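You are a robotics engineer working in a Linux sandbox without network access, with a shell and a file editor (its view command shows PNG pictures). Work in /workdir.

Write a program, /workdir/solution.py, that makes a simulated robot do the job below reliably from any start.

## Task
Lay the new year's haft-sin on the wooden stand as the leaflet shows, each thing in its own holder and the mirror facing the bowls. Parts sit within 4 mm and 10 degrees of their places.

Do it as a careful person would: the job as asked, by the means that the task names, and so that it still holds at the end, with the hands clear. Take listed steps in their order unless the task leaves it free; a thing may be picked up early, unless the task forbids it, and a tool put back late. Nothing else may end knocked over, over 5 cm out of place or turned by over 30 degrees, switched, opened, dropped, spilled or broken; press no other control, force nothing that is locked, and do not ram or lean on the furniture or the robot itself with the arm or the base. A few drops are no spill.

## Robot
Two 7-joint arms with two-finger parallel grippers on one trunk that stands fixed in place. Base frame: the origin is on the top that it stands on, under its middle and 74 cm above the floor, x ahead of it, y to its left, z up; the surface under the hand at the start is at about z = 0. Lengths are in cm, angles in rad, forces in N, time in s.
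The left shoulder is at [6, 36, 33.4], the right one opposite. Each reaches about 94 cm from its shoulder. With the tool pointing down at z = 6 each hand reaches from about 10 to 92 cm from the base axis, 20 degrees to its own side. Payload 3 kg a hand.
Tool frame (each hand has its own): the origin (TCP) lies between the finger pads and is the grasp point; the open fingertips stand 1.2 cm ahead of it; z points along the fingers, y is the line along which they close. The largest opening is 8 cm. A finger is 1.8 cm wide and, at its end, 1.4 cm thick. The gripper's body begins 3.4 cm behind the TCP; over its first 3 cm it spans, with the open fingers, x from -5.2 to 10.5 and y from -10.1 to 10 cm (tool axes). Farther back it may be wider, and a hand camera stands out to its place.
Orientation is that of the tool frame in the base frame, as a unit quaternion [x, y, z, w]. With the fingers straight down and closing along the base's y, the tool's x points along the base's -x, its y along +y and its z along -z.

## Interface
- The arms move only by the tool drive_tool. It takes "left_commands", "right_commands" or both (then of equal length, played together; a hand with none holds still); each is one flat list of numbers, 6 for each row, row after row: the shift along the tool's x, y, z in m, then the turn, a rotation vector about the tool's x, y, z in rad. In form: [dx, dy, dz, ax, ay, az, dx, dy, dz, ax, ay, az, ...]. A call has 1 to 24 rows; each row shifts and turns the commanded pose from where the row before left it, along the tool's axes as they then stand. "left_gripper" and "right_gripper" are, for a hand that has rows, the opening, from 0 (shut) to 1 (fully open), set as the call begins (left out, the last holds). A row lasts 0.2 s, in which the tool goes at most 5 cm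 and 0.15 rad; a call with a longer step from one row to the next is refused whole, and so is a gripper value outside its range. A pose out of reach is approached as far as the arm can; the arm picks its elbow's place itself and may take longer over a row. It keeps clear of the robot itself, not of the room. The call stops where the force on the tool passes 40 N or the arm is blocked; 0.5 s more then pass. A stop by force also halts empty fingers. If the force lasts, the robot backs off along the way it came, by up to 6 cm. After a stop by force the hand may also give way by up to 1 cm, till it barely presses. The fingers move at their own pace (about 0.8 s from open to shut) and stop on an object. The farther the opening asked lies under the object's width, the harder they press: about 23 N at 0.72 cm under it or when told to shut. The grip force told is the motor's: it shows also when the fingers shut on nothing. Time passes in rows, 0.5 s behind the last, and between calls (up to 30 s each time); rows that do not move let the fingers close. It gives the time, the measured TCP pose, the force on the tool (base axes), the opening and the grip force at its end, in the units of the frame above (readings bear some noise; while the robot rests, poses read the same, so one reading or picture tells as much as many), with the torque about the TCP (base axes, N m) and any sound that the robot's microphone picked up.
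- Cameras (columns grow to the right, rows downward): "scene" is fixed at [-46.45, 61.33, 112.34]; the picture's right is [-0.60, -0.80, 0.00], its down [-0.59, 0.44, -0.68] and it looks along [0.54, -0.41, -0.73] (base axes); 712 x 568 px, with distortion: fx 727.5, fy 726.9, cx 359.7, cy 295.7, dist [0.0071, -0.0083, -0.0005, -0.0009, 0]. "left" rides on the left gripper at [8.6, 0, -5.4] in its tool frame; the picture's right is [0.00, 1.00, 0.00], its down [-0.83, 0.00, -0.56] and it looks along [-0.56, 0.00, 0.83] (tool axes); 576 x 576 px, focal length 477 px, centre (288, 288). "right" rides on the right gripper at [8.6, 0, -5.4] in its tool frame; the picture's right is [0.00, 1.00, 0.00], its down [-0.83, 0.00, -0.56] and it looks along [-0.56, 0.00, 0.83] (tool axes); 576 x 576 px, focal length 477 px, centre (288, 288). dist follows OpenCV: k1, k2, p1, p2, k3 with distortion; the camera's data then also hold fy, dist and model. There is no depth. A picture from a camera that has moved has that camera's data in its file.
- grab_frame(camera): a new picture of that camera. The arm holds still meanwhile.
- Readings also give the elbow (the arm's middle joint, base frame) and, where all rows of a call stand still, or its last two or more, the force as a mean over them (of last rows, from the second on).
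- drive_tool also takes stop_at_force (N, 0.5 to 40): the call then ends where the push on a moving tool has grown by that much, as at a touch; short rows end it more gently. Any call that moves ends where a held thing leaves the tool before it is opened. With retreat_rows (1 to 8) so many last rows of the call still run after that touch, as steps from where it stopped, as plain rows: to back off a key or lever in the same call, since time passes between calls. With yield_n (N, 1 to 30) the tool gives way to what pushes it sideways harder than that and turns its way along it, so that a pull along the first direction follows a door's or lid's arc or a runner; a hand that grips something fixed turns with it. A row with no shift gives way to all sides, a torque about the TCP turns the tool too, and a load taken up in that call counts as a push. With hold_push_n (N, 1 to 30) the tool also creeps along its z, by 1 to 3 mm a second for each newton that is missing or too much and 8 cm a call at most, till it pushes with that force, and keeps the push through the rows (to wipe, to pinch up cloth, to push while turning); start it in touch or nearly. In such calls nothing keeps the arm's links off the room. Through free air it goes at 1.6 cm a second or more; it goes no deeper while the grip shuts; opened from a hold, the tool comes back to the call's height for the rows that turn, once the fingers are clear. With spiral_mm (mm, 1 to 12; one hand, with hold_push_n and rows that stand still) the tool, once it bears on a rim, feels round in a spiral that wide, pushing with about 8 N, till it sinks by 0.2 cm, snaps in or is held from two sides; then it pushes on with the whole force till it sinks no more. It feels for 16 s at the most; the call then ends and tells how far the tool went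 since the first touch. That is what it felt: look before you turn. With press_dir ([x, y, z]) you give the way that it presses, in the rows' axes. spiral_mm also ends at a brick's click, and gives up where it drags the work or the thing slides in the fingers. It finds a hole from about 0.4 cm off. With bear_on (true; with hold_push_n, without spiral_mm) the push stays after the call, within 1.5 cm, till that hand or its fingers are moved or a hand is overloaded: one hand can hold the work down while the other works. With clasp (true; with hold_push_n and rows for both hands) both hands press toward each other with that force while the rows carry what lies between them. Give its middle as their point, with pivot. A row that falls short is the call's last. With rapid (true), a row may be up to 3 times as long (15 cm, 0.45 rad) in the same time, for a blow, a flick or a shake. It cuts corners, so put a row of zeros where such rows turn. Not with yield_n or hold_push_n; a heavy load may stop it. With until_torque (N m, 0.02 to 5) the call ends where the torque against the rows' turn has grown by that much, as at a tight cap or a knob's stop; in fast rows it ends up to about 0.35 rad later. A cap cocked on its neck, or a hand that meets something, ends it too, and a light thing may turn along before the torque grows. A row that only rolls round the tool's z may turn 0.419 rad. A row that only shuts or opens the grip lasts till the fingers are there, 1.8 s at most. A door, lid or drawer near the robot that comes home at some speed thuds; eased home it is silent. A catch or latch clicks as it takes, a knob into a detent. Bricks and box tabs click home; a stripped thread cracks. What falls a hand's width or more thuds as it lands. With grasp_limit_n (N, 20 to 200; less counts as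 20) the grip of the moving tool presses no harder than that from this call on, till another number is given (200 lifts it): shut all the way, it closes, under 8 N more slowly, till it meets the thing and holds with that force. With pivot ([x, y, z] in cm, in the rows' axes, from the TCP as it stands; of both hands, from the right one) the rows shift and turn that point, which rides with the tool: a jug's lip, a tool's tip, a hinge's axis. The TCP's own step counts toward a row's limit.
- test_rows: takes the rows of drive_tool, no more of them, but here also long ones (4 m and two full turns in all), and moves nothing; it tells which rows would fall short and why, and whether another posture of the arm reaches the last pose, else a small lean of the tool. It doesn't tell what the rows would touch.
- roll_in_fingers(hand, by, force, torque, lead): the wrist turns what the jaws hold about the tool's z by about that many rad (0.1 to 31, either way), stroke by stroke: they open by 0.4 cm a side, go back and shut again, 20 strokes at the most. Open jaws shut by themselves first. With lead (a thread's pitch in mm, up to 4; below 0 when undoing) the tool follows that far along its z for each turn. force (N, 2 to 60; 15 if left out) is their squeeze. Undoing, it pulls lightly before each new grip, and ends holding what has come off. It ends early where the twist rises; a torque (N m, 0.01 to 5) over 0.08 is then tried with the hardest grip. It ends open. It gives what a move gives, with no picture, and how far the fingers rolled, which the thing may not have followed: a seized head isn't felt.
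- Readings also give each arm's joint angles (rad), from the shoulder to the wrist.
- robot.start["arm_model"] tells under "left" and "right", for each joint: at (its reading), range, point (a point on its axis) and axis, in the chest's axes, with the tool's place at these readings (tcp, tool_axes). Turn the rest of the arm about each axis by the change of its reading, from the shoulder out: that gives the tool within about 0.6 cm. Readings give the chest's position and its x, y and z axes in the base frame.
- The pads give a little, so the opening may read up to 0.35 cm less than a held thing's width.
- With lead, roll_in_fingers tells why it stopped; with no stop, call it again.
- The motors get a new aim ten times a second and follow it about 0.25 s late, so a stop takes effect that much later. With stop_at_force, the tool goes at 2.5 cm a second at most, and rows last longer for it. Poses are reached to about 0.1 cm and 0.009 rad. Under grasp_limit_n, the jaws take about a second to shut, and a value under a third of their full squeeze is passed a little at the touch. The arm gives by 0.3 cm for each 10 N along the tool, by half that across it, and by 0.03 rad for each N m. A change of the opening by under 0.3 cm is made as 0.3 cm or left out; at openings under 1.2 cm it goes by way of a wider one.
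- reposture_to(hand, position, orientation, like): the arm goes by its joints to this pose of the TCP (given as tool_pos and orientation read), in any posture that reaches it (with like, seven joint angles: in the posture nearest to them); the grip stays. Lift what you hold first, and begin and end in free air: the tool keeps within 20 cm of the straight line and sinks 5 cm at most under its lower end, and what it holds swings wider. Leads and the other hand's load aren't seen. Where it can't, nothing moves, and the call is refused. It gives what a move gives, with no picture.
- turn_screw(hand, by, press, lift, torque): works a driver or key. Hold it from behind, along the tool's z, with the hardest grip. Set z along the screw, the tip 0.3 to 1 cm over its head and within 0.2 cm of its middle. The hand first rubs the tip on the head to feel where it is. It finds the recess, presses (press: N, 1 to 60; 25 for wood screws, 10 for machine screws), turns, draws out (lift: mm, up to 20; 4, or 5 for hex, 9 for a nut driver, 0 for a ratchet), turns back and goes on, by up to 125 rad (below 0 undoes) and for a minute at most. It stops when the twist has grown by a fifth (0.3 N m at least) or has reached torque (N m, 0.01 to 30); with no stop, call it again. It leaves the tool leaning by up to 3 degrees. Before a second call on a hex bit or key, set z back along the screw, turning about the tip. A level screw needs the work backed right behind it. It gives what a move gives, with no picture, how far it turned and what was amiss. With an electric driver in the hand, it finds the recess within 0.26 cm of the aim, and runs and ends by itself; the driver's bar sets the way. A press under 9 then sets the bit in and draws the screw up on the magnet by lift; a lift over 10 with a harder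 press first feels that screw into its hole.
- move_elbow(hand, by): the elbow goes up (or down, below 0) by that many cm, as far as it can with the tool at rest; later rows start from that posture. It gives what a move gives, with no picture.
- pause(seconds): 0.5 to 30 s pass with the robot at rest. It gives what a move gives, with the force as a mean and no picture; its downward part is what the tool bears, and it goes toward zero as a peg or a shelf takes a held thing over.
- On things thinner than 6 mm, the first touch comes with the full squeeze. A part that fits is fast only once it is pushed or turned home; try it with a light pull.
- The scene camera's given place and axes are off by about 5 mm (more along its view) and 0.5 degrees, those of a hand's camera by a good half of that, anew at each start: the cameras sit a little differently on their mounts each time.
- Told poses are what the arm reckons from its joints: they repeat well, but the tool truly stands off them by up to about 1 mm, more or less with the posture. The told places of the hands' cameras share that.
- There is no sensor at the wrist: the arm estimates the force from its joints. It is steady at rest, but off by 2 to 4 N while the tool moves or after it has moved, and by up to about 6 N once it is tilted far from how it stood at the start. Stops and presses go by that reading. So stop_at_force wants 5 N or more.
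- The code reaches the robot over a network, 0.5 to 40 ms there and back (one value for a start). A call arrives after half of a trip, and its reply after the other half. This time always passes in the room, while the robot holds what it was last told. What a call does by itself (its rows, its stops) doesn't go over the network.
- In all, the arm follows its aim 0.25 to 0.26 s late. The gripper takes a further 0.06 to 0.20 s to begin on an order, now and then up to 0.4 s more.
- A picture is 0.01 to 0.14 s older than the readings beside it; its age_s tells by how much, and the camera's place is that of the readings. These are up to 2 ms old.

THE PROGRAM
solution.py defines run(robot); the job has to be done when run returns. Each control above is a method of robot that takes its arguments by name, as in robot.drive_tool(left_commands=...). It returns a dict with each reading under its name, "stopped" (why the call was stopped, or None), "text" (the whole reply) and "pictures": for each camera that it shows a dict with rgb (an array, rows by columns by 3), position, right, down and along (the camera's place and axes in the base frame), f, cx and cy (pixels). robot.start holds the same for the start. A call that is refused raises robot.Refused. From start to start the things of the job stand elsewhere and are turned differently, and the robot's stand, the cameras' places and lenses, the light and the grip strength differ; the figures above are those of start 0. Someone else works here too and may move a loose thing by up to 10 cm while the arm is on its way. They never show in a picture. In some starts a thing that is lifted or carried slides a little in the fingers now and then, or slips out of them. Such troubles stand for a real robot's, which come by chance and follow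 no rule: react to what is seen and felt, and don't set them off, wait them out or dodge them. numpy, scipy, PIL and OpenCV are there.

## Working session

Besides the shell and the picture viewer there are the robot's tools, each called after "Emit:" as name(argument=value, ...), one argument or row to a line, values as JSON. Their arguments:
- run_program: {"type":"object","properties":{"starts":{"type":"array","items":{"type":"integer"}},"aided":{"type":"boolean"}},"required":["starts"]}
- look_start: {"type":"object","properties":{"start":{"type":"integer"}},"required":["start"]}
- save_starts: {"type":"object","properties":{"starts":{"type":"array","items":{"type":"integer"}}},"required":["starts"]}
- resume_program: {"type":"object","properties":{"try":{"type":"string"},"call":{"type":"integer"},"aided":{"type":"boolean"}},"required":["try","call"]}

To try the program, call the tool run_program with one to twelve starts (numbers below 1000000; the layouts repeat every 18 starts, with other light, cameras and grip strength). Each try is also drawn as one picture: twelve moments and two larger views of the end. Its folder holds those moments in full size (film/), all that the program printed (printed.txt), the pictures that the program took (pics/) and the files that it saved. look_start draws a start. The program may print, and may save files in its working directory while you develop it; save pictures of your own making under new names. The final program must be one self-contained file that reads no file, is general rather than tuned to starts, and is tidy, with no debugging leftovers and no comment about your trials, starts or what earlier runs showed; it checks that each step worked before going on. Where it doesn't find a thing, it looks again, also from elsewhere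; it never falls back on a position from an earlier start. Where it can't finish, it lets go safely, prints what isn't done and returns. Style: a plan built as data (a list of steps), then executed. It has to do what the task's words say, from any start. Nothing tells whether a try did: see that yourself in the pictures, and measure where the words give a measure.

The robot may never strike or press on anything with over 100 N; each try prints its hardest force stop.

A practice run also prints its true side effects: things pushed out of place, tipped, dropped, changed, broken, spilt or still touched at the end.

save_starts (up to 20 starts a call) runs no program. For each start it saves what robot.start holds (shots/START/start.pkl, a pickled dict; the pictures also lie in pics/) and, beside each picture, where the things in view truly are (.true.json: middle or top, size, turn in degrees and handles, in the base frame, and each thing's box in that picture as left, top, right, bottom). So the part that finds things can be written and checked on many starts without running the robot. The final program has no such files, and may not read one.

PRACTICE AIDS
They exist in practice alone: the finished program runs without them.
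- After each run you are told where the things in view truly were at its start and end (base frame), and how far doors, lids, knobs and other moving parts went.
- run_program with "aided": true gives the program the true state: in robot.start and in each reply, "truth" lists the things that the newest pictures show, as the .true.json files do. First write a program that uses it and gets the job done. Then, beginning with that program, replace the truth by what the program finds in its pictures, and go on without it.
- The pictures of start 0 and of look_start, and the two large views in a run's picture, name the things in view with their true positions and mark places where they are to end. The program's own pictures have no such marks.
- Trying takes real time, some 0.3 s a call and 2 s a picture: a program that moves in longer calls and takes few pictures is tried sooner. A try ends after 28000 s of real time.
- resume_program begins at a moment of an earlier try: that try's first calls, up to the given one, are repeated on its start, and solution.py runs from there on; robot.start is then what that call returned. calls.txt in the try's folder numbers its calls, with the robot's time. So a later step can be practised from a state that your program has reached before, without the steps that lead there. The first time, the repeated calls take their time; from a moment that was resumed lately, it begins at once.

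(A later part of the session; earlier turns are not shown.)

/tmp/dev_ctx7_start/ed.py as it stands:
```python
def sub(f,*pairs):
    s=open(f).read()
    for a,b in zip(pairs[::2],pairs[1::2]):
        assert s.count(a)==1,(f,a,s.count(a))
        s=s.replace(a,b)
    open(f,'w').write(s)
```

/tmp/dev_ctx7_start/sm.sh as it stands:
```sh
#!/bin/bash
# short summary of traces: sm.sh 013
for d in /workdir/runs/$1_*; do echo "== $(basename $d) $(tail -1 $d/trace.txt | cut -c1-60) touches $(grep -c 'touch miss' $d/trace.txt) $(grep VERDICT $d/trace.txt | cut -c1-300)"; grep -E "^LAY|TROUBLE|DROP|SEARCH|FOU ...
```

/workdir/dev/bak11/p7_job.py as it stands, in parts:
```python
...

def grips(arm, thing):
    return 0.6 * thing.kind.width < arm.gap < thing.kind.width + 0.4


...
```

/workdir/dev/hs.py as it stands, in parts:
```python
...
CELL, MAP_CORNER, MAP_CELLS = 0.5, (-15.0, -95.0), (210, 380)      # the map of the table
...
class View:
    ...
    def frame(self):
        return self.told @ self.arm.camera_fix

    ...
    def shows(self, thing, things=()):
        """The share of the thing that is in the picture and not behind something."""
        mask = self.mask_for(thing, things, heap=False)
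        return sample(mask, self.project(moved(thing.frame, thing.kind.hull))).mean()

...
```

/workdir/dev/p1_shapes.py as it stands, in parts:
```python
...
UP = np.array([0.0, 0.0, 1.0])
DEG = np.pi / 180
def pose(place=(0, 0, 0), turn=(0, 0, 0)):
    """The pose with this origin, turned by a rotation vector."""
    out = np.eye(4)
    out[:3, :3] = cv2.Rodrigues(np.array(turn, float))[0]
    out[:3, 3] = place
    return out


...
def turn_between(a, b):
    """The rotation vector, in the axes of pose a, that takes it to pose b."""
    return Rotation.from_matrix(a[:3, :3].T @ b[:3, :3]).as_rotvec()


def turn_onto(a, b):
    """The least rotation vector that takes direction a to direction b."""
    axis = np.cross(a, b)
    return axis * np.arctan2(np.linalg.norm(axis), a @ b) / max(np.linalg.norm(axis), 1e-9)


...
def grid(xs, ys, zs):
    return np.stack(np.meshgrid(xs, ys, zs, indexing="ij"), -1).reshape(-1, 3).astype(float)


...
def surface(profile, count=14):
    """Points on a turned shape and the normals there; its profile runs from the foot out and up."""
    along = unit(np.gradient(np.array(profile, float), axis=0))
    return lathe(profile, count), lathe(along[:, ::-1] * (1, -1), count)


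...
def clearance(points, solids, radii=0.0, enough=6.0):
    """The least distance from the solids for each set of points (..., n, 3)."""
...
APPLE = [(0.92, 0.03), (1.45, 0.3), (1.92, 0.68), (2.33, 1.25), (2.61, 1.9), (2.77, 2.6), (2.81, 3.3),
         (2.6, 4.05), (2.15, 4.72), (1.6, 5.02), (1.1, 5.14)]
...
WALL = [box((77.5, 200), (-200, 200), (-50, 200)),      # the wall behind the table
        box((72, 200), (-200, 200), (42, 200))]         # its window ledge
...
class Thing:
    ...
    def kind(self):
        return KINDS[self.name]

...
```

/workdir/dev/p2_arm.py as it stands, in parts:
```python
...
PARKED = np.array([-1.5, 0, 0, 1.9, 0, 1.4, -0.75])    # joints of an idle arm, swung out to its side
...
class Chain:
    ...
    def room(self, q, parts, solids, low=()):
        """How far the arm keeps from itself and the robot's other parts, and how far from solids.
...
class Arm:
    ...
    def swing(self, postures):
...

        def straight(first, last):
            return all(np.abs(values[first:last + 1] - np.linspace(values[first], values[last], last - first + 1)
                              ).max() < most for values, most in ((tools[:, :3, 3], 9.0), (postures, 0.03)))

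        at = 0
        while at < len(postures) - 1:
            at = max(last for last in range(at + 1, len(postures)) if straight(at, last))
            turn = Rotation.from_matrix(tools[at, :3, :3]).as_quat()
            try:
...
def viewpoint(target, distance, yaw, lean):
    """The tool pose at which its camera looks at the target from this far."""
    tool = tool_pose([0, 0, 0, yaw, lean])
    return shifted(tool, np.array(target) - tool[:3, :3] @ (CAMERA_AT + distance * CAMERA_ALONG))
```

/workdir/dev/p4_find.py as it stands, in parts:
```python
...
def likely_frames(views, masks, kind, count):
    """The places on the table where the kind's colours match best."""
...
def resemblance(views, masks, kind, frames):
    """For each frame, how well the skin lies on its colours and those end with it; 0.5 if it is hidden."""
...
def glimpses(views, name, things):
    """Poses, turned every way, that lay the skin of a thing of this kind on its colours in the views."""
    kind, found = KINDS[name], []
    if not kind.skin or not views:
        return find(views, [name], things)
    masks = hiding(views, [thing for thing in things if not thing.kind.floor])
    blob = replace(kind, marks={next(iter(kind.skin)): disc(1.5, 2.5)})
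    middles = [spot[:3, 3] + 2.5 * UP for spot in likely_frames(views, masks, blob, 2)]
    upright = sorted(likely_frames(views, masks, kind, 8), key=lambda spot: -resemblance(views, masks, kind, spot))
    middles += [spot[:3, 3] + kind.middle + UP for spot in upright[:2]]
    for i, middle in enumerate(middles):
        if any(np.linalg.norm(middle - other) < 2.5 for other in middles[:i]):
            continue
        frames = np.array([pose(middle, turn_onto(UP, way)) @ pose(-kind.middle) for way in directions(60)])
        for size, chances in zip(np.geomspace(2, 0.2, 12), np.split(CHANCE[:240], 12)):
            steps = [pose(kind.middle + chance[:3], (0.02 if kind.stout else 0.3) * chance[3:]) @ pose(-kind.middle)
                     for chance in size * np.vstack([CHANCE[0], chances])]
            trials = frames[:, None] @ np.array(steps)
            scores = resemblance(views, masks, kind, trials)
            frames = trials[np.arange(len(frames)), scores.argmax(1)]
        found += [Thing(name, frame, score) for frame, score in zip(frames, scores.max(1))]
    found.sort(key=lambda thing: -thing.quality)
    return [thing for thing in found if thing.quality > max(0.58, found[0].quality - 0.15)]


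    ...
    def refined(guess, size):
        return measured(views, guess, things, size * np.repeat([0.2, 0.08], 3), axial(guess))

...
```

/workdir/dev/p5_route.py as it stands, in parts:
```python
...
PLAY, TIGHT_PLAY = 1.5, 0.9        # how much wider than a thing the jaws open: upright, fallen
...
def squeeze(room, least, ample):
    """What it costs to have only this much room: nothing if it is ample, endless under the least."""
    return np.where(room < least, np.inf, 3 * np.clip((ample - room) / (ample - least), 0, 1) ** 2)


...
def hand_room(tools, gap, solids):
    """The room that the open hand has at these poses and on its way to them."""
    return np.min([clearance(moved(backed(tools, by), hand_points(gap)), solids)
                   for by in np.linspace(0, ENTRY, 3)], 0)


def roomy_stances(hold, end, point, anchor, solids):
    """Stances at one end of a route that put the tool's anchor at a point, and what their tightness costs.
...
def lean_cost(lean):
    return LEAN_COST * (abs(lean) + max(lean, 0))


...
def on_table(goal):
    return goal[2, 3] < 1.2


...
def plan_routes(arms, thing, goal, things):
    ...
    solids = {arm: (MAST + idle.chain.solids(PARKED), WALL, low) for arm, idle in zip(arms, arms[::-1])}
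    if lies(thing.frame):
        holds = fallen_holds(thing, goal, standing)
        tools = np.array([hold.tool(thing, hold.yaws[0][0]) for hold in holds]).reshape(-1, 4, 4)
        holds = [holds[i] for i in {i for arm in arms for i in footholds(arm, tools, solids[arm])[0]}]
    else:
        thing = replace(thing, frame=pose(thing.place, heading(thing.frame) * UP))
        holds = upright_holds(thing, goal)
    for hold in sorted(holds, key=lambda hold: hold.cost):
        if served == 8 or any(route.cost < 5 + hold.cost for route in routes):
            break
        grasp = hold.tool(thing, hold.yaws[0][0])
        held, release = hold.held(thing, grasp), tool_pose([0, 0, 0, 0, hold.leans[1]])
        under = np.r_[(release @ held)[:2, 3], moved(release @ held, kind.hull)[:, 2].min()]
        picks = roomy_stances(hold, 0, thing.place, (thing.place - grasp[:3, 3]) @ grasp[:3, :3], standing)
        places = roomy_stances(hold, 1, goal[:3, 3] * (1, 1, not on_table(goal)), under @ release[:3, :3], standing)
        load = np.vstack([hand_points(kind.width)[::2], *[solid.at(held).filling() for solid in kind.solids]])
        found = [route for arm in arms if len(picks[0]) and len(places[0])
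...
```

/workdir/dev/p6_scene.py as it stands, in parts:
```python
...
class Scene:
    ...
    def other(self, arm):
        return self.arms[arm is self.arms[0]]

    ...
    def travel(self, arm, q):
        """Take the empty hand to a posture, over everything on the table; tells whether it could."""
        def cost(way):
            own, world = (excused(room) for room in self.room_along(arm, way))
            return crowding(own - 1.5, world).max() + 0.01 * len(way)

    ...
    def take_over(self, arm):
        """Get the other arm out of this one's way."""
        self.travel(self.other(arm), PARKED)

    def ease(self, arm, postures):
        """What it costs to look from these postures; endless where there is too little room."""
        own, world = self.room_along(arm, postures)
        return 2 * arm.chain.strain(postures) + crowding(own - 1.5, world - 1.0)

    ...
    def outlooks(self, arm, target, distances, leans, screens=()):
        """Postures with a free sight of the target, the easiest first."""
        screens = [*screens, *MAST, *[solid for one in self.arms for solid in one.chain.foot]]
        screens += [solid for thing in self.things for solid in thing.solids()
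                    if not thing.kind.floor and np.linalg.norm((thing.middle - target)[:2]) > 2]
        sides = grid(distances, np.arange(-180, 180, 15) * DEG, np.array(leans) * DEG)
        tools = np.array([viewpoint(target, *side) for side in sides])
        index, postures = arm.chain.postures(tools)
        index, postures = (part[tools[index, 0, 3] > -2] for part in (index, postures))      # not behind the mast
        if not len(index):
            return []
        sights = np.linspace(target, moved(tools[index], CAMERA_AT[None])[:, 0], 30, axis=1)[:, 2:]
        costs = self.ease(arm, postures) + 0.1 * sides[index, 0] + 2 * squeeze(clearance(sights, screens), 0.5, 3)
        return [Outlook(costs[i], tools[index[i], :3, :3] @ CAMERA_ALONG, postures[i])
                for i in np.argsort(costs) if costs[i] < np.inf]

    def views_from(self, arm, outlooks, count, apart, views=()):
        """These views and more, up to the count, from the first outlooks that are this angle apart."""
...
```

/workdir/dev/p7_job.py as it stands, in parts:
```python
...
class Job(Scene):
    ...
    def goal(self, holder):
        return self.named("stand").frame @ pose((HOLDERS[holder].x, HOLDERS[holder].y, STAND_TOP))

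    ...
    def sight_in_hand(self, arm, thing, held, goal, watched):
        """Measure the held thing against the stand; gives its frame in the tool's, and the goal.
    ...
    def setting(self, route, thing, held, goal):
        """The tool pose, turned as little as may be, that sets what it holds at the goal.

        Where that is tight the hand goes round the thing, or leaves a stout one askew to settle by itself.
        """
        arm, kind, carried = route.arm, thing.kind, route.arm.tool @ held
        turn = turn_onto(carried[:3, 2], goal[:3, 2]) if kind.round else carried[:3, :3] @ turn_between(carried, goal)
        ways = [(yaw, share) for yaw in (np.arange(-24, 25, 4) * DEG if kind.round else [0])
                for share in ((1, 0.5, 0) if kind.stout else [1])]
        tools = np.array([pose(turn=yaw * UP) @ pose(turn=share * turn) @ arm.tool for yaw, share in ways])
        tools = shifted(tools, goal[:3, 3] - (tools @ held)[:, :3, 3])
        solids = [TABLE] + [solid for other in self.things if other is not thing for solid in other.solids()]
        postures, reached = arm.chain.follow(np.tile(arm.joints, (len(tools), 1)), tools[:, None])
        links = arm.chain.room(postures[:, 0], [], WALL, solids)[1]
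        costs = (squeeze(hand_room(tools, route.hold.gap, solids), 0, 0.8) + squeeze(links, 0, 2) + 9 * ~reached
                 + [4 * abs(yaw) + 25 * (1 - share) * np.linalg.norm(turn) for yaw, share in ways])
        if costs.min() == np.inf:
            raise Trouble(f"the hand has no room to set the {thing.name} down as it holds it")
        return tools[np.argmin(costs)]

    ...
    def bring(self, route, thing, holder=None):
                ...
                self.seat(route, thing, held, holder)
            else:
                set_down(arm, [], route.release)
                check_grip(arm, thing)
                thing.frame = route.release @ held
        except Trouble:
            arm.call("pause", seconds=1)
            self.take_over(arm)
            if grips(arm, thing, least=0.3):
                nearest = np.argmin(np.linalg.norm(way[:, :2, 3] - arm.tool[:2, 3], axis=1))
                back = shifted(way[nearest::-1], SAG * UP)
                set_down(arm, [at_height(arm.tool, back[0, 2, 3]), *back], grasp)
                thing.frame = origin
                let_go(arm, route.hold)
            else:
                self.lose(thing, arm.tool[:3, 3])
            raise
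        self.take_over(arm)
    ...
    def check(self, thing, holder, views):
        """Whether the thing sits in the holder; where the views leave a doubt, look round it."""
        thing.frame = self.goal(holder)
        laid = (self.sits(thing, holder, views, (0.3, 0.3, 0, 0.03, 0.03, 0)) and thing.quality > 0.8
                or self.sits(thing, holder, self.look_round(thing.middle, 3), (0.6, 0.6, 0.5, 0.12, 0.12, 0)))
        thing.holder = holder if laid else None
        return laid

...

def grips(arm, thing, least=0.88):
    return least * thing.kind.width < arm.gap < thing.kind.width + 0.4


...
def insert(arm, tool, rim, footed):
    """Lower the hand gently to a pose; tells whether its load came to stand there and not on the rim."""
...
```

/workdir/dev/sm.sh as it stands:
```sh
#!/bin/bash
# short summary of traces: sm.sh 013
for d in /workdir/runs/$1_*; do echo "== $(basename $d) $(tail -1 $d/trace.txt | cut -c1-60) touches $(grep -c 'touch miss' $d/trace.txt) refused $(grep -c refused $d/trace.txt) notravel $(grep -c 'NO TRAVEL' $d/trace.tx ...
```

Emit:
run_program(
  starts=[36,40,42,43,45,48],
  aided=true,
)

```text
start 36: the program ran to its end; ended at 1543 s after 890 calls; force stops 0; side effects: none; picture: runs/031_start36/film.png
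truly, at the start (base frame, cm): sumac bowl middle [16.3, -22.8, 2.3], turned -127.0 degrees; samanu bowl middle [30.3, 47.8, 2.0], turned -42.0 degrees; coin bowl middle [23.1, -37.1, 2.0], turned 31.0 degrees; oleaster bowl middle [53.4, 34.6, 2.4], turned -94.0 degrees; garlic bowl middle [28.0, -18.9, 2.9], turned -2.0 degrees; wheatgrass bowl middle [56.0, 17.1, 4.4], turned 66.0 degrees; brass mirror middle [43.4, 42.4, 9.1], turned -100.0 degrees; red taper candle middle [41.6, 49.3, 6.3], turned -100.0 degrees; red taper candle middle [39.3, 36.6, 6.3], turned -100.0 degrees; yellow wooden egg middle [30.4, -29.0, 2.7], turned 10.0 degrees; leaflet middle [61.2, -17.0, 13.3], turned -81.0 degrees; candle holder middle [41.7, 42.7, 1.4], turned -100.0 degrees; egg rest middle [43.0, -21.5, 1.0], turned -90.0 degrees; wooden stand middle [33.2, 10.0, 2.1], turned -90.0 degrees
truly, at the end (base frame, cm): sumac bowl middle [27.5, 26.1, 4.1], turned 113.0 degrees; samanu bowl middle [26.9, 18.0, 3.8], turned -118.0 degrees; coin bowl middle [26.3, 9.9, 3.8], turned 123.0 degrees; oleaster bowl middle [26.8, 2.1, 4.2], turned 110.0 degrees; vinegar bowl middle [27.4, -6.1, 3.6], turned -18.0 degrees; garlic bowl middle [34.5, 18.6, 4.7], turned -72.0 degrees; wheatgrass bowl middle [34.3, 9.9, 6.2], turned -153.0 degrees; small apple middle [34.6, 1.6, 4.4], turned -34.0 degrees; brass mirror middle [41.2, 10.1, 10.1], turned -90.0 degrees; red taper candle middle [40.8, -1.5, 7.3], turned -161.0 degrees; blue wooden egg middle [35.0, 26.6, 4.6], turned 72.0 degrees; red taper candle middle [40.8, 21.5, 7.3], turned -124.0 degrees; yellow wooden egg middle [35.2, -6.4, 4.6], turned 14.0 degrees

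start 40: the program ran to its end; ended at 1195 s after 717 calls; force stops 0; side effects: none; picture: runs/031_start40/film.png
truly, at the start (base frame, cm): sumac bowl middle [29.5, -18.7, 2.3], turned -83.0 degrees; samanu bowl middle [26.2, 43.5, 2.0], turned 97.0 degrees; coin bowl middle [8.7, -18.2, 2.0], turned 58.0 degrees; oleaster bowl middle [12.8, 13.2, 2.4], turned -57.0 degrees; vinegar bowl middle [42.3, -36.9, 1.8], turned 118.0 degrees; garlic bowl middle [30.6, -31.2, 2.9], turned -15.0 degrees; wheatgrass bowl middle [58.2, 27.9, 4.4], turned 138.0 degrees; small apple middle [41.0, 62.2, 2.6], turned -171.0 degrees; brass mirror middle [43.5, 43.4, 9.1], turned -84.0 degrees; red taper candle middle [39.8, 49.6, 6.3], turned -84.0 degrees; blue wooden egg middle [54.1, 2.1, 2.7], turned -15.0 degrees; red taper candle middle [41.1, 36.7, 6.3], turned -84.0 degrees; yellow wooden egg middle [17.4, -11.5, 2.7], turned -145.0 degrees; leaflet middle [60.5, -27.9, 13.3], turned -84.0 degrees; candle holder middle [41.7, 43.3, 1.4], turned -84.0 degrees; egg rest middle [43.0, -21.5, 1.0], turned -90.0 degrees
truly, at the end (base frame, cm): sumac bowl middle [27.5, 25.9, 4.1], turned -97.0 degrees; samanu bowl middle [26.8, 18.0, 3.8], turned 38.0 degrees; coin bowl middle [26.5, 10.0, 3.8], turned 50.0 degrees; oleaster bowl middle [26.8, 1.9, 4.2], turned -97.0 degrees; vinegar bowl middle [27.4, -6.1, 3.6], turned 162.0 degrees; garlic bowl middle [34.5, 18.4, 4.7], turned 89.0 degrees; wheatgrass bowl middle [34.3, 10.0, 6.2], turned -106.0 degrees; small apple middle [34.5, 1.5, 4.4], turned -32.0 degrees; brass mirror middle [41.2, 10.0, 10.1], turned -90.0 degrees; red taper candle middle [40.8, -1.5, 7.3], turned -164.0 degrees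; blue wooden egg middle [35.0, 26.5, 4.5], turned 24.0 degrees; red taper candle middle [40.8, 21.5, 7.3], turned -110.0 degrees; yellow wooden egg middle [35.0, -6.5, 4.5], turned 55.0 degrees

start 42: the program ran to its end; ended at 762 s after 493 calls; force stops 0; side effects: none; picture: runs/031_start42/film.png
truly, at the start (base frame, cm): sumac bowl middle [23.5, -18.1, 2.3], turned 86.0 degrees; coin bowl middle [35.0, -38.4, 2.0], turned -109.0 degrees; oleaster bowl middle [26.9, 38.0, 2.4], turned -167.0 degrees; vinegar bowl middle [32.0, -16.4, 1.8], turned -103.0 degrees; garlic bowl middle [12.8, -12.2, 2.9], turned -100.0 degrees; wheatgrass bowl middle [32.0, 59.5, 4.4], turned 135.0 degrees; small apple middle [53.4, 27.4, 2.6], turned -4.0 degrees; brass mirror middle [41.1, 41.7, 9.1], turned -80.0 degrees; red taper candle middle [37.0, 47.6, 6.3], turned -80.0 degrees; blue wooden egg middle [11.0, 1.1, 2.7], turned 117.0 degrees; red taper candle middle [39.3, 34.8, 6.3], turned -80.0 degrees; yellow wooden egg middle [21.6, -33.8, 2.7], turned 114.0 degrees; leaflet middle [62.5, -15.0, 13.3], turned -81.0 degrees; candle holder middle [39.3, 41.4, 1.4], turned -80.0 degrees; wooden stand middle [33.2, 10.0, 2.1], turned -90.0 degrees; egg rest middle [43.0, -21.5, 1.0], turned -90.0 degrees
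truly, at the end (base frame, cm): sumac bowl middle [27.6, 26.0, 4.1], turned 46.0 degrees; samanu bowl middle [26.8, 17.9, 3.8], turned -123.0 degrees; coin bowl middle [26.4, 10.0, 3.8], turned -69.0 degrees; oleaster bowl middle [26.9, 2.0, 4.2], turned 25.0 degrees; vinegar bowl middle [27.5, -6.1, 3.6], turned -98.0 degrees; garlic bowl middle [34.6, 18.6, 4.7], turned 64.0 degrees; wheatgrass bowl middle [34.3, 10.0, 6.2], turned 15.0 degrees; small apple middle [34.5, 1.4, 4.4], turned -7.0 degrees; brass mirror middle [41.2, 10.0, 10.1], turned -90.0 degrees; red taper candle middle [40.8, -1.5, 7.3], turned -139.0 degrees; blue wooden egg middle [35.0, 26.5, 4.5], turned 172.0 degrees; red taper candle middle [40.8, 21.5, 7.3], turned -85.0 degrees; yellow wooden egg middle [35.0, -6.5, 4.5], turned 42.0 degrees

start 43: the program ran to its end; ended at 970 s after 603 calls; force stops 0; side effects: none; picture: runs/031_start43/film.png
truly, at the start (base frame, cm): sumac bowl middle [30.3, -22.2, 2.3], turned 42.0 degrees; samanu bowl middle [5.4, 16.1, 2.0], turned -12.0 degrees; coin bowl middle [22.6, -35.3, 2.0], turned -67.0 degrees; oleaster bowl middle [63.9, 37.3, 2.4], turned -26.0 degrees; vinegar bowl middle [15.1, 2.4, 1.8], turned -96.0 degrees; garlic bowl middle [34.6, -32.1, 2.9], turned -91.0 degrees; wheatgrass bowl middle [26.8, 38.9, 4.4], turned 168.0 degrees; small apple middle [18.3, 45.8, 2.6], turned -68.0 degrees; brass mirror middle [44.9, 35.9, 9.1], turned -88.0 degrees; red taper candle middle [41.6, 42.3, 6.3], turned -88.0 degrees; blue wooden egg middle [7.4, -19.1, 2.7], turned -126.0 degrees; red taper candle middle [42.2, 29.3, 6.3], turned -88.0 degrees; yellow wooden egg middle [48.1, -18.9, 2.7], turned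 -83.0 degrees; leaflet middle [64.1, -20.7, 13.3], turned -94.0 degrees; candle holder middle [43.1, 35.8, 1.4], turned -88.0 degrees; wooden stand middle [33.2, 5.0, 2.1], turned -90.0 degrees
truly, at the end (base frame, cm): sumac bowl middle [27.5, 20.9, 4.1], turned -22.0 degrees; samanu bowl middle [26.8, 13.0, 3.8], turned 80.0 degrees; coin bowl middle [26.3, 5.0, 3.8], turned 165.0 degrees; oleaster bowl middle [26.8, -3.0, 4.2], turned -22.0 degrees; vinegar bowl middle [27.5, -11.1, 3.6], turned -92.0 degrees; garlic bowl middle [34.5, 13.6, 4.7], turned 56.0 degrees; wheatgrass bowl middle [34.3, 4.9, 6.2], turned 68.0 degrees; small apple middle [34.5, -3.6, 4.4], turned 104.0 degrees; brass mirror middle [41.2, 4.9, 10.1], turned -90.0 degrees; red taper candle middle [40.8, -6.5, 7.3], turned -147.0 degrees; blue wooden egg middle [35.0, 21.5, 4.5], turned -108.0 degrees; red taper candle middle [40.8, 16.6, 7.3], turned -91.0 degrees; yellow wooden egg middle [35.1, -11.5, 4.5], turned -179.0 degrees

start 45: the program ran to its end; ended at 881 s after 566 calls; force stops 0; side effects: none; picture: runs/031_start45/film.png
truly, at the start (base frame, cm): sumac bowl middle [16.7, -9.6, 2.3], turned 170.0 degrees; samanu bowl middle [28.7, 41.5, 2.0], turned -35.0 degrees; coin bowl middle [32.5, -18.0, 2.0], turned -67.0 degrees; oleaster bowl middle [12.7, 16.0, 2.4], turned -20.0 degrees; vinegar bowl middle [14.5, 6.1, 1.8], turned 105.0 degrees; garlic bowl middle [50.8, 1.2, 2.9], turned 166.0 degrees; wheatgrass bowl middle [22.0, 59.3, 4.4], turned -140.0 degrees; small apple middle [37.7, 46.2, 2.6], turned 165.0 degrees; brass mirror middle [57.5, 42.4, 9.1], turned -77.0 degrees; red taper candle middle [53.1, 48.0, 6.3],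 turned -77.0 degrees; blue wooden egg middle [49.7, 20.5, 2.7], turned -8.0 degrees; red taper candle middle [56.0, 35.4, 6.3], turned -77.0 degrees; yellow wooden egg middle [2.8, -21.7, 2.7], turned -156.0 degrees; wooden stand middle [33.2, 10.0, 2.1], turned -90.0 degrees; candle holder middle [55.7, 42.0, 1.4], turned -77.0 degrees; egg rest middle [43.0, -21.5, 1.0], turned -90.0 degrees
truly, at the end (base frame, cm): sumac bowl middle [27.5, 26.1, 4.1], turned 110.0 degrees; samanu bowl middle [26.9, 17.9, 3.8], turned -75.0 degrees; coin bowl middle [26.3, 9.9, 3.8], turned -56.0 degrees; oleaster bowl middle [26.7, 2.0, 4.2], turned -57.0 degrees; vinegar bowl middle [27.6, -6.0, 3.6], turned 82.0 degrees; garlic bowl middle [34.5, 18.5, 4.7], turned 138.0 degrees; wheatgrass bowl middle [34.1, 10.0, 6.2], turned 39.0 degrees; small apple middle [34.4, 1.5, 4.4], turned -42.0 degrees; brass mirror middle [41.2, 10.0, 10.1], turned -90.0 degrees; red taper candle middle [40.8, -1.5, 7.3], turned -142.0 degrees; blue wooden egg middle [35.0, 26.5, 4.5], turned -56.0 degrees; red taper candle middle [40.8, 21.5, 7.3], turned -98.0 degrees; yellow wooden egg middle [35.0, -6.6, 4.5], turned 76.0 degrees

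start 48: the program ran to its end; ended at 902 s after 588 calls; force stops 0; side effects: none; picture: runs/031_start48/film.png
truly, at the start (base frame, cm): sumac bowl middle [32.4, -35.2, 2.3], turned -35.0 degrees; samanu bowl middle [29.3, 29.1, 2.0], turned -13.0 degrees; coin bowl middle [38.7, -46.6, 2.0], turned 133.0 degrees; oleaster bowl middle [9.9, 8.1, 2.4], turned 2.0 degrees; vinegar bowl middle [15.6, -47.1, 1.8], turned 13.0 degrees; wheatgrass bowl middle [10.1, -1.2, 4.4], turned -75.0 degrees; small apple middle [32.4, 43.1, 2.6], turned -139.0 degrees; brass mirror middle [55.1, 20.1, 9.1], turned -111.0 degrees; red taper candle middle [54.7, 27.3, 6.3], turned -111.0 degrees; blue wooden egg middle [28.1, -25.6, 2.7], turned 16.0 degrees; red taper candle middle [50.0, 15.2, 6.3], turned -111.0 degrees; yellow wooden egg middle [49.9, -21.3, 2.7], turned 15.0 degrees; leaflet middle [65.9, -22.5, 13.3], turned -88.0 degrees; egg rest middle [43.0, -31.5, 1.0], turned -90.0 degrees; candle holder middle [53.5, 20.8, 1.4], turned -111.0 degrees; wooden stand middle [33.2, 0.0, 2.1], turned -90.0 degrees
truly, at the end (base frame, cm): sumac bowl middle [27.5, 16.0, 4.1], turned -95.0 degrees; samanu bowl middle [26.9, 8.0, 3.8], turned 43.0 degrees; coin bowl middle [26.5, 0.0, 3.8], turned -168.0 degrees; vinegar bowl middle [27.5, -16.1, 3.6], turned -170.0 degrees; garlic bowl middle [34.5, 8.4, 4.7], turned 118.0 degrees; brass mirror middle [41.2, -0.1, 10.1], turned -90.0 degrees; red taper candle middle [40.8, -11.5, 7.3], turned -152.0 degrees; blue wooden egg middle [35.0, 16.4, 4.6], turned 63.0 degrees; yellow wooden egg middle [35.0, -16.6, 4.5], turned -86.0 degrees
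```

```bash
cd /workdir; dev/sm.sh 031 150 22
```

```text
== 031_start36 END t 1543.4 cpu 249 views 149 MB 425 touches 13 refused 0 notravel 1 spirals 3 VERDICT ok [33.2, 10.0, 2.1] yellow egg [0.2 0.1 0. ] tilt 0
LAY garlic back left ring t 351.8 call 229
   DROP at [27.87, -18.76, 11.39]
  FOUND [ 34.04 -21.03   2.5 ] tilt 138 az -20 q0.96 a0.67 err [-0.06  0.07  2.14] truetilt 135 v 48
LAY garlic back left ring t 467.9 call 298
  MAKE WAY
LAY garlic back left ring t 531.5 call 320
  FOUND [53.35 12.22  2.61] tilt 60 az -99 q1.00 a0.72 err [-0.05  0.02  2.04] truetilt 61 v 58
  MAKE WAY
LAY garlic back left ring t 616.5 call 363
  FOUND [15.1  -5.63  2.85] tilt 0 az 0 q1.00 a0.71 err [-0.1   0.07  0.  ] truetilt 0 v 65
LAY sumac first front ring t 843.1 call 510
  TROUBLE the sumac is not under the hand t 856.5 call 520
  FOUND [ 22.65 -26.73   2.25] tilt 0 az 0 q0.93 a0.65 err [-0.05  0.07  0.  ] truetilt 0 v 95
LAY sumac first front ring t 941.8 call 572
   DROP at [22.64, -26.65, 11.04]
   DROP at [9.75, -88.55, 38.59]
   stopped drive_tool stopped in row 5 (left hand): the arm was blocked (arm near the other arm);
  FOUND [ 12.64 -25.37   2.29] tilt 175 az -149 q0.87 a0.61 err [-0.06  0.03  0.  ] truetilt 180 v 109
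LAY sumac first front ring t 1057.2 call 638
  MAKE WAY
LAY sumac first front ring t 1127.0 call 659
  FOUND [53.31 11.85  2.39] tilt 59 az -103 q1.00 a0.82 err [-0.09  0.05  2.1 ] truetilt 60 v 119
== 031_start40 END t 1195.3 cpu 137 views 120 MB 481 touches 15 refused 0 notravel 1 spirals 1 VERDICT ok [33.2, 10.0, 2.1]
LAY candle left socket t 194.2 call 132
   touch miss [-0.05 -0.    2.09] gap 1.77 NOT SEATED
LAY yellow egg right cup t 481.2 call 309
   DROP at [17.37, -11.5, 9.57]
  FOUND [ 21.43 -12.41   1.94] tilt 98 az -11 q1.00 a0.79 err [-0.07 -0.01  1.22] truetilt 99 v 62
LAY yellow egg right cup t 570.1 call 363
  MAKE WAY
LAY yellow egg right cup t 640.0 call 390
  FOUND [54.1  14.94  2.71] tilt 0 az 0 q0.96 a0.67 err [0.1  0.04 0.  ] truetilt 0 v 69
LAY blue egg left cup t 720.6 call 438
   touch miss [-0.03  0.03  0.47] gap 3.94 NOT SEATED
LAY sumac first front ring t 842.9 call 510
  TROUBLE the sumac is not under the hand t 866.5 call 523
  FOUND [ 20.59 -18.89   2.25] tilt 0 az 0 q0.93 a0.65 err [-0.01  0.01  0.  ] truetilt 0 v 94
== 031_start42 END t 761.9 cpu 72 views 77 MB 426 touches 13 refused 0 notravel 1 spirals 3 VERDICT ok [33.2, 10.0, 2.1]
== 031_start43 END t 969.7 cpu 86 views 100 MB 432 touches 13 refused 4 notravel 3 spirals 0 VERDICT ok [33.2, 5.0, 2.1]
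LAY coins third front ring t 735.3 call 471
  sits False coins off [ 0.11  0.42 -0.  ] tilt 2.6 q0.70
== 031_start45 END t 880.8 cpu 81 views 92 MB 408 touches 13 refused 0 notravel 1 spirals 0 VERDICT ok [33.2, 10.0, 2.1]
LAY candle right socket t 196.7 call 138
  TROUBLE the candle has slipped in the fingers or out of them t 214.9 call 152 0.9 8.0
LAY yellow egg right cup t 461.7 call 306
  sits False yellow egg off [-0.11  0.28  0.  ] tilt 1.8 q0.69
== 031_start48 END t 902.3 cpu 84 views 91 MB 428 touches 13 refused 12 notravel 8 spirals 0 VERDICT ok [33.2, 0.0, 2.1]
LAY mirror slot t 100.0 call 75
   DROP at [55.18, 20.05, 21.25]
  FOUND [55.16 20.15  9.1 ] tilt 0 az 0 q0.89 a0.69 err [ 0.06 -0.05  0.  ] truetilt 0 v 26
```

```bash
cd /workdir/runs; grep -A14 "LAY sumac first front ring t 941" 031_start36/trace.txt | cut -c1-260; sed -n 582,606p 031_start36/calls.txt | tr '\n' ';'; echo; grep -A12 "LAY blue egg left cup t 720" 031_start40/trace.txt | cut -c1-200; grep -A12 "LAY candle left socket t 194" 031_start40/trace.txt | cut -c1-200
```

```text
LAY sumac first front ring t 941.8 call 572
  route sumac ('left', array([ 22.65, -26.73,  11.01, 100.  , -24.  ]), array([ 27.36,  26.1 ,  11.01, 320.  , -24.  ]), np.float64(12.2), 3.4, 0.0) cpu 138
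   v[100] pick sumac q1.00 a0.81 change [ 0.04 -0.02  0.    0.    0.    0.  ] tilt 0.0 err [-0.04  0.15  0.  ] truetilt 0
  held [-1.42  0.    3.11] gap 5.47
   DROP at [22.64, -26.65, 11.04]
  TROUBLE the left hand did not arrive: stopped in row 6 (left hand): the held thing left the tool; the commanded pose is now the measured one t 964.6 call 584
   DROP at [9.75, -88.55, 38.59]
LAY inspect t 969.8 call 588
   stopped drive_tool stopped in row 5 (left hand): the arm was blocked (arm near the other arm);
   v101 stand a0.91 [ 0.02 -0.02  0.  ]
   v101 stand a0.90 [0.01 0.01 0.  ]
  SEARCH ('sumac',) [ 22.65 -26.68   2.  ]
  FOUND [ 12.64 -25.37   2.29] tilt 175 az -149 q0.87 a0.61 err [-0.06  0.03  0.  ] truetilt 180 v 109
   v[101, 102, 103, 104] sits mirror q0.73 a0.78 change [-0.01  0.03  0.    0.15 -0.07  0.  ] tilt 0.2 err [-0.1   0.08  0.  ] truetilt 0
  sits True mirror off [-0.01  0.03 -0.  ] tilt 0.2 q0.73
582 960.8 s drive_tool;583 962.4 s drive_tool;584 964.6 s drive_tool;585 966.1 s pause;586 966.7 s reposture_to;587 968.2 s reposture_to;588 969.8 s reposture_to;589 970.5 s reposture_to;590 972.2 s drive_tool;591 973.7 s drive_tool;592 978.3 s reposture_to;593 979.3 s pause;594 979.4 s grab_frame;595 982.4 s reposture_to;596 983.5 s pause;597 983.5 s grab_frame;598 984.4 s drive_tool;599 986.5 s reposture_to;600 987.6 s pause;601 987.6 s grab_frame;602 994.1 s reposture_to;603 995.1 s pause;604 995.2 s grab_frame;605 998.3 s drive_tool;606 1001.2 s reposture_to;
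LAY blue egg left cup t 720.6 call 438
  route blue egg ('right', array([54.11,  2.09, 25.3 , 56.  ,  0.  ]), array([35.02, 26.51, 25.3 , 96.  ,  0.  ]), np.float64(7.5), 2.6, 0.0) cpu 88
   v[75] pick blue egg q0.98 a0.69 change [-0.03  0.04  0.    0.    0.    0.  ] tilt 0.0 err [-0.01  0.08  0.  ] truetilt 0
  held [-0.01  0.    3.  ] gap 3.98
   v[76] sight_in_hand blue egg q0.41 a0.37 change [-0.15 -0.   -0.    0.   -0.2   0.  ] tilt 0.0 err [-0.04 -0.14  0.34] truetilt 5
   touch miss [-0.03  0.03  0.47] gap 3.94 NOT SEATED
  watch True [(-135, 28)]
   v[78, 77] sight_in_hand blue egg q0.35 a0.31 change [-0.37  0.02  0.   -0.    0.03  0.  ] tilt 0.3 err [-0.14 -0.24  0.72] truetilt 6
   v[78, 77] sight_in_hand blue egg q0.75 a0.75 change [-0.12 -0.12 -0.36  5.85  0.29  0.25] tilt 5.6 err [-0.06  0.02  0.37] truetilt 6
   touch miss [0.02 0.07 0.04] gap 3.94 seated
   v[79] sits blue egg q1.00 a0.86 change [ 0.02 -0.03  0.   -1.2   0.35  0.  ] tilt 1.3 err [ 0.04 -0.02  0.  ] truetilt 0
  sits True blue egg off [ 0.02 -0.03  0.  ] tilt 1.3 q1.00
LAY samanu second front ring t 793.8 call 480
LAY candle left socket t 194.2 call 132
  route candle ('left', array([  41.06,   36.72,   14.  , -120.  ,    0.  ]), array([  40.83,   21.52,   14.  , -144.  ,    0.  ]), np.float64(3.9), 8.0, 0.0) cpu 20
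   v[27] pick candle q0.78 a0.54 change [ 0.12 -0.   -0.   -0.58 -0.05  0.  ] tilt 0.4 err [ 0.16  0.22 -0.  ] truetilt 0
  held [-0.02 -0.    7.97] gap 1.77
   v[28] sight_in_hand candle q0.85 a0.91 change [ 0.09 -0.01  0.02 -0.08 -2.07  0.  ] tilt 1.8 err [0.15 0.15 0.05] truetilt 0
   touch miss [-0.05 -0.    2.09] gap 1.77 NOT SEATED
  watch True [(135, 29)]
   v[30, 29] sight_in_hand candle q0.89 a0.85 change [ 0.08 -0.01 -0.01  0.06 -2.05  0.  ] tilt 0.0 err [0.1  0.08 0.04] truetilt 2
   v[30, 29] sight_in_hand candle q0.91 a0.64 change [ 0.28  0.   -0.72  0.    0.77  0.32] tilt 2.7 err [ 0.04  0.02 -0.67] truetilt 2
   touch miss [ 0.1  -0.02  0.07] gap 1.77 seated
   v[31] sits candle q1.00 a0.74 change [ 0.12  0.07  0.    0.6  -0.95  0.  ] tilt 1.1 err [0.15 0.08 0.  ] truetilt 0
  sits True candle off [0.12 0.07 0.  ] tilt 1.1 q1.00
LAY candle right socket t 249.1 call 172
```

```bash
cd /workdir/dev; awk 'length>110{print FILENAME":"FNR": "length}' p[0-9]_*.py | tr '\n' ' '; python3 - <<'E'
import re,ast,collections
s=open('hs.py').read(); t=ast.parse(s)
names=collections.Counter(re.findall(r'[A-Za-z_]\w*',s))
for n in ast.walk(t):
    if isinstance(n,(ast.FunctionDef,ast.ClassDef)) and names[n.name]<2: print('unused def',n.name)
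    if isinstance(n,ast.Name) and isinstance(n.ctx,ast.Store) and names[n.id]<2: print('unused',n.id)
    if isinstance(n,ast.FunctionDef):
        st={x.id for x in ast.walk(n) if isinstance(x,ast.Name) and isinstance(x.ctx,ast.Store)}|{a.arg for a in n.args.args}; ld={x.id for x in ast.walk(n) if isinstance(x,ast.Name) and isinstance(x.ctx,ast.Load)}
        if st-ld-{'_','self'}: print(n.name,st-ld)
E
grep -h -A3 "MAKE WAY" ../runs/02[7]_*/trace.txt ../runs/03[01]_*/trace.txt | grep route | awk '{print $2,$3,$4,$5,$6,$7}' | tr -d "(,'" | sed 's/array//' | tr '\n' ';' | cut -c1-2500
```

```text
p1_shapes.py:350: 128 p1_shapes.py:354: 130 p1_shapes.py:357: 112 p2_arm.py:240: 113 p2_arm.py:263: 118 p4_find.py:40: 116 p4_find.py:180: 115 p4_find.py:187: 116 p4_find.py:209: 114 p5_route.py:97: 111 p5_route.py:135: 119 p5_route.py:153: 113 p5_route.py:184: 112 p5_route.py:199: 114 p5_route.py:245: 116 p6_scene.py:101: 114 p6_scene.py:105: 114 p6_scene.py:113: 111 p6_scene.py:124: 117 p7_job.py:5: 112 p7_job.py:64: 112 p7_job.py:75: 111 p7_job.py:99: 118 p7_job.py:107: 112 p7_job.py:119: 113 p7_job.py:131: 115 p7_job.py:218: 117 p7_job.py:222: 116 likely_frames {'_', 'score'}
unused def run
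unused def __post_init__
apple left [ 25.35 40.12 8.8;samanu right [ 13.62 13.4 ;coins right [ 15.  -50.71;oleaster left [ 25.47 35.51 13.69;coins right [ 17.04 -45.93 21.82;apple right [ 33.36 14.47 8.8;sumac right [ 15.6  -67.4;vinegar right [ 50.2  -37.17;garlic left [ 6.46 -23.05 16.6;yellow egg left [ 36.24 -16.35;yellow egg right [ 56.63 8.11;vinegar left [ 29.06 -28.6 ;vinegar left [56.82 7.53 17.19 90.12;apple left [ 14.55 47.71 22.89;apple right [30.37 19.39 8.8 ;coins right [ 22.77 -48.33 12.32;garlic left [ 34.07 -21.04 23.34;garlic left [53.34 12.18 25.8 ;sumac left [ 12.63 -25.37 23.17;sumac left [53.18 11.31 25.8 ;coins left [ 23.09 -37.01 20.05;yellow egg left [ 21.37 -12.39;
```

```bash
cd /workdir/dev; export OMP_NUM_THREADS=1 OPENBLAS_NUM_THREADS=1; awk 'length>110{print FILENAME":"FNR": "$0}' p[0-9]_*.py
```

```text
p1_shapes.py:350:                   {"scarlet": disc(2.2, 3.2)}, {"scarlet": surface(APPLE)}, rough=(0, 0.17), grip=2.8, grips=(2.9,), width=5.6),
p1_shapes.py:354:                    grip=8.0, grips=(7.5, 6, 4.5, 3, 1.5), width=1.8, slide=(0.1, 0.05, 0.15, 0.02, 0.05, 0), leeway=0.1, count=2),
p1_shapes.py:357:                    {"brass": MIRROR_FRAME + 0.8 * UP}, tenon=[grid([-0.36, 0.36], [-2.93, 2.93], [0.12, 2.34])],
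p2_arm.py:240:             return all(np.abs(values[first:last + 1] - np.linspace(values[first], values[last], last - first + 1)
p2_arm.py:263:         roundabout += [[np.r_[start[0], end[1:]] + lift, end + lift], [start + lift, np.r_[end[0], start[1:]] + lift]]
p4_find.py:40:             for places, counted, sign in (points, facing > 0.2, 1), (points + 0.5 * normals, abs(facing) < 0.2, -1):
p4_find.py:180:     upright = sorted(likely_frames(views, masks, kind, 8), key=lambda spot: -resemblance(views, masks, kind, spot))
p4_find.py:187:             steps = [pose(kind.middle + chance[:3], (0.02 if kind.stout else 0.3) * chance[3:]) @ pose(-kind.middle)
p4_find.py:209:     rough = sorted((refined(guess, 2.5) for guess in glimpses(views, name, things)), key=lambda seen: seen.agreed)
p5_route.py:97:         cells = np.clip(np.rint((points[..., :2] - MAP_CORNER) / CELL).astype(int), 0, np.array(MAP_CELLS) - 1)
p5_route.py:135:     """Postures that reach these poses and can rise from them: the pose's index, the joints on the way up, the cost."""
p5_route.py:153:     costs = hold.cost + pick_cost[:, None] + place_cost + 0.3 * np.abs(pick_q[:, None, 0] - place_q[:, 0]).sum(2)
p5_route.py:184:     return [Hold(lean_cost((lean - kind.leans[0]) * DEG), yaws, (lean * DEG,) * 2, kind.grip, kind.width + PLAY)
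p5_route.py:199:             cost = (lean_cost(lean) + lean_cost(last)) / 2 + 8 * abs(across) + 12 * askew + 5 * (askew > 10 * DEG)
p5_route.py:245:         places = roomy_stances(hold, 1, goal[:3, 3] * (1, 1, not on_table(goal)), under @ release[:3, :3], standing)
p6_scene.py:101:         index, postures = (part[tools[index, 0, 3] > -2] for part in (index, postures))      # not behind the mast
p6_scene.py:105:         costs = self.ease(arm, postures) + 0.1 * sides[index, 0] + 2 * squeeze(clearance(sights, screens), 0.5, 3)
p6_scene.py:113:             if (len(views) < count and all(outlook.along @ view.frame[:3, 2] < np.cos(apart) for view in views)
p6_scene.py:124:                 views = self.views_from(arm, self.outlooks(arm, target, distances, (0, -15)), count, 30 * DEG, views)
p7_job.py:5: SEAT_TRIES = [(0, 0), (0, 0), (1, 0), (-1, 0), (0, 1), (0, -1), (2, 0), (-2, 0)]     # across and along the jaws
p7_job.py:64:         """Up to this many views of what the hand holds, by the other hand: best from low and along the jaws."""
p7_job.py:75:         The grasp tells its height better than the views do, unless those from two sides show that it has slid.
p7_job.py:99:         turn = turn_onto(carried[:3, 2], goal[:3, 2]) if kind.round else carried[:3, :3] @ turn_between(carried, goal)
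p7_job.py:107:         costs = (squeeze(hand_room(tools, route.hold.gap, solids), 0, 0.8) + squeeze(links, 0, 2) + 9 * ~reached
p7_job.py:119:             held, seen = self.sight_in_hand(arm, thing, grasped, self.goal(holder), min(kind.watched + tried, 2))
p7_job.py:131:         """Take the thing into the holder, or else to the table; after trouble put it back, if it is still held."""
p7_job.py:218:             if not self.check(thing, thing.holder, [view for view in views if view.shows(thing, self.things) > 0.5]):
p7_job.py:222:         """Work through the plan, always at the first step that isn't done; inspect after trouble and at the end."""
```

```bash
cd /workdir/dev; export OMP_NUM_THREADS=1 OPENBLAS_NUM_THREADS=1; cat > /tmp/e1.py <<'E'
import sys; sys.path.insert(0,'/workdir/dev')
from ed import sub
sub('p1_shapes.py',
'''{"scarlet": surface(APPLE)}, rough=(0, 0.17), grip=2.8, grips=(2.9,), width=5.6),''',
'''{"scarlet": surface(APPLE)}, rough=(0, 0.17),
                  grip=2.8, grips=(2.9,), width=5.6),''',
'''width=1.8, slide=(0.1, 0.05, 0.15, 0.02, 0.05, 0), leeway=0.1, count=2),''',
'''width=1.8,
                   slide=(0.1, 0.05, 0.15, 0.02, 0.05, 0), leeway=0.1, count=2),''',
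'''0.8 * UP}, tenon=[grid(''','''0.8 * UP},
                   tenon=[grid(''')
sub('p2_arm.py',
'''        def straight(first, last):
            return all(np.abs(values[first:last + 1] - np.linspace(values[first], values[last], last - first + 1)
                              ).max() < most for values, most in ((tools[:, :3, 3], 9.0), (postures, 0.03)))

        at = 0
        while at < len(postures) - 1:
            at = max(last for last in range(at + 1, len(postures)) if straight(at, last))
''','''        def bend(values):
            return np.abs(values - np.linspace(values[0], values[-1], len(values))).max()

        at = 0
        while at < len(postures) - 1:
            at = max(last for last in range(at + 1, len(postures))
                     if bend(tools[at:last + 1, :3, 3]) < 9.0 and bend(postures[at:last + 1]) < 0.03)
''',
'''end + lift], [start + lift,''','''end + lift],
                       [start + lift,''')
sub('p4_find.py',
'''            for places, counted, sign in (points, facing > 0.2, 1), (points + 0.5 * normals, abs(facing) < 0.2, -1):
''','''            on, beside = (points, facing > 0.2, 1), (points + 0.5 * normals, abs(facing) < 0.2, -1)
            for places, counted, sign in on, beside:
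''',
'''    upright = sorted(likely_frames(views, masks, kind, 8), key=lambda spot: -resemblance(views, masks, kind, spot))
''','''    upright = likely_frames(views, masks, kind, 8)
    upright.sort(key=lambda spot: -resemblance(views, masks, kind, spot))
''',
'''            steps = [pose(kind.middle + chance[:3], (0.02 if kind.stout else 0.3) * chance[3:]) @ pose(-kind.middle)
''','''            steps = [pose(kind.middle + chance[:3], swing * chance[3:]) @ pose(-kind.middle)
''',
'''    for i, middle in enumerate(middles):
''','''    swing = 0.02 if kind.stout else 0.3
    for i, middle in enumerate(middles):
''',
'''    rough = sorted((refined(guess, 2.5) for guess in glimpses(views, name, things)), key=lambda seen: seen.agreed)
''','''    rough = [refined(guess, 2.5) for guess in glimpses(views, name, things)]
    rough.sort(key=lambda seen: seen.agreed)
''')
sub('p5_route.py',
'''        cells = np.clip(np.rint((points[..., :2] - MAP_CORNER) / CELL).astype(int), 0, np.array(MAP_CELLS) - 1)
''','''        cells = np.rint((points[..., :2] - MAP_CORNER) / CELL).astype(int).clip(0, np.array(MAP_CELLS) - 1)
''',
'''    """Postures that reach these poses and can rise from them: the pose's index, the joints on the way up, the cost."""
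''','''    """Postures that reach these poses and can rise from them: the pose's index, the way up, the cost."""
''',
'''    costs = hold.cost + pick_cost[:, None] + place_cost + 0.3 * np.abs(pick_q[:, None, 0] - place_q[:, 0]).sum(2)
''','''    apart = np.abs(pick_q[:, None, 0] - place_q[:, 0]).sum(2)
    costs = hold.cost + pick_cost[:, None] + place_cost + 0.3 * apart
''',
'''(lean * DEG,) * 2, kind.grip, kind.width + PLAY)
            for lean''','''(lean * DEG,) * 2,
                 kind.grip, kind.width + PLAY) for lean''',
'''            cost = (lean_cost(lean) + lean_cost(last)) / 2 + 8 * abs(across) + 12 * askew + 5 * (askew > 10 * DEG)
''','''            cost = ((lean_cost(lean) + lean_cost(last)) / 2 + 8 * abs(across)
                    + 12 * askew + 5 * (askew > 10 * DEG))
''',
'''        places = roomy_stances(hold, 1, goal[:3, 3] * (1, 1, not on_table(goal)), under @ release[:3, :3], standing)
''','''        places = roomy_stances(hold, 1, spot, under @ release[:3, :3], standing)
''',
'''    for hold in sorted(holds, key=lambda hold: hold.cost):
''','''    spot = goal[:3, 3] * (1, 1, not on_table(goal))
    for hold in sorted(holds, key=lambda hold: hold.cost):
''')
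sub('p6_scene.py',
'''        tools = np.array([viewpoint(target, *side) for side in sides])
        index, postures = arm.chain.postures(tools)
        index, postures = (part[tools[index, 0, 3] > -2] for part in (index, postures))      # not behind the mast
''','''        tools = np.array([viewpoint(target, *side) for side in sides])
        index, postures = arm.chain.postures(tools)
        before_mast = tools[index, 0, 3] > -2
        index, postures = index[before_mast], postures[before_mast]
''',
'''        costs = self.ease(arm, postures) + 0.1 * sides[index, 0] + 2 * squeeze(clearance(sights, screens), 0.5, 3)
''','''        screened = squeeze(clearance(sights, screens), 0.5, 3)
        costs = self.ease(arm, postures) + 0.1 * sides[index, 0] + 2 * screened
''',
'''            if (len(views) < count and all(outlook.along @ view.frame[:3, 2] < np.cos(apart) for view in views)
                    and self.travel(arm, outlook.joints)):
''','''            new = all(outlook.along @ view.frame[:3, 2] < np.cos(apart) for view in views)
            if len(views) < count and new and self.travel(arm, outlook.joints):
''',
'''                views = self.views_from(arm, self.outlooks(arm, target, distances, (0, -15)), count, 30 * DEG, views)
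''','''                outlooks = self.outlooks(arm, target, distances, (0, -15))
                views = self.views_from(arm, outlooks, count, 30 * DEG, views)
''',
'''        self.travel(self.other(arm), PARKED)
''','''        if np.abs(self.other(arm).joints - PARKED).max() > 0.3:
            self.travel(self.other(arm), PARKED)
''')
sub('p7_job.py',
'''(-2, 0)]     # across and along the jaws''','''(-2, 0)]   # across and along the jaws''',
'''"""Up to this many views of what the hand holds, by the other hand: best from low and along the jaws."""''',
'''"""Up to this many views by the other hand of what this one holds, low and along the jaws."""''',
'''The grasp tells its height better than the views do, unless those from two sides show that it has slid.''',
'''The grasp tells its height better than views do, unless both hands' show that it has slid.''',
'''        turn = turn_onto(carried[:3, 2], goal[:3, 2]) if kind.round else carried[:3, :3] @ turn_between(carried, goal)
''','''        turn = (turn_onto(carried[:3, 2], goal[:3, 2]) if kind.round
                else carried[:3, :3] @ turn_between(carried, goal))
''',
'''        costs = (squeeze(hand_room(tools, route.hold.gap, solids), 0, 0.8) + squeeze(links, 0, 2) + 9 * ~reached
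                 + [4''','''        costs = (squeeze(hand_room(tools, route.hold.gap, solids), 0, 0.8) + squeeze(links, 0, 2)
                 + 9 * ~reached + [4''',
'''[4 * abs(yaw) + 25 * (1 - share) * np.linalg.norm(turn) for yaw, share in ways])''','''[4 * abs(yaw) + 25 * (1 - share) * angle for yaw, share in ways])''',
'''        links = arm.chain.room(postures[:, 0], [], WALL, solids)[1]
''','''        links, angle = arm.chain.room(postures[:, 0], [], WALL, solids)[1], np.linalg.norm(turn)
''',
'''            held, seen = self.sight_in_hand(arm, thing, grasped, self.goal(holder), min(kind.watched + tried, 2))
''','''            watched = min(kind.watched + tried, 2)
            held, seen = self.sight_in_hand(arm, thing, grasped, self.goal(holder), watched)
''',
'''"""Take the thing into the holder, or else to the table; after trouble put it back, if it is still held."""''',
'''"""Take the thing into the holder, or else to the table; after trouble put back what is held."""''',
'''            if grips(arm, thing, least=0.3):
''','''            if arm.gap > 0.3:
''',
'''def grips(arm, thing, least=0.88):
    return least * thing''','''def grips(arm, thing):
    return 0.88 * thing''',
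'''            if not self.check(thing, thing.holder, [view for view in views if view.shows(thing, self.things) > 0.5]):
''','''            showing = [view for view in views if view.shows(thing, self.things) > 0.5]
            if not self.check(thing, thing.holder, showing):
''',
'''"""Work through the plan, always at the first step that isn't done; inspect after trouble and at the end."""''',
'''"""Work at the first step of the plan that isn't done; inspect after trouble and at the end."""''')
E
python3 /tmp/e1.py; ./build.sh; awk 'length>110{print FILENAME":"FNR": "$0}' p[0-9]_*.py; python3 -c "import hs"; python3 t_fall.py 3 2 25 | tail -2; python3 t_plan.py 4
```

```text
2 garlic true 135 got 133 err [0.   0.1  0.07] q1.00 a0.73 10.5s 
25 garlic true 0 got 0 err [-0.04 -0.06 -0.05] q1.00 a0.79 6.6s 
4 17s mir l0 h20 c4 | can l0 h14 c4 | can l0 h17 c4 | whe l-58 h20 c6 | app l-24 h18 c8 | gar r-24 h16 c10 | yel l0 h9 c3 | blu r0 h18 c8 | sam l-24 h9 c13 | sum r-24 h11 c7 | vin r0 h9 c4 | ole r0 h9 c4 | coi l0 h12 c7
```

```bash
cd /workdir; df -h . | tail -1; du -sh runs; du -sh runs/031_start36
```

```text
/dev/vda        252G  8.7G   73G  11% /
6.7G	runs
126M	runs/031_start36
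```

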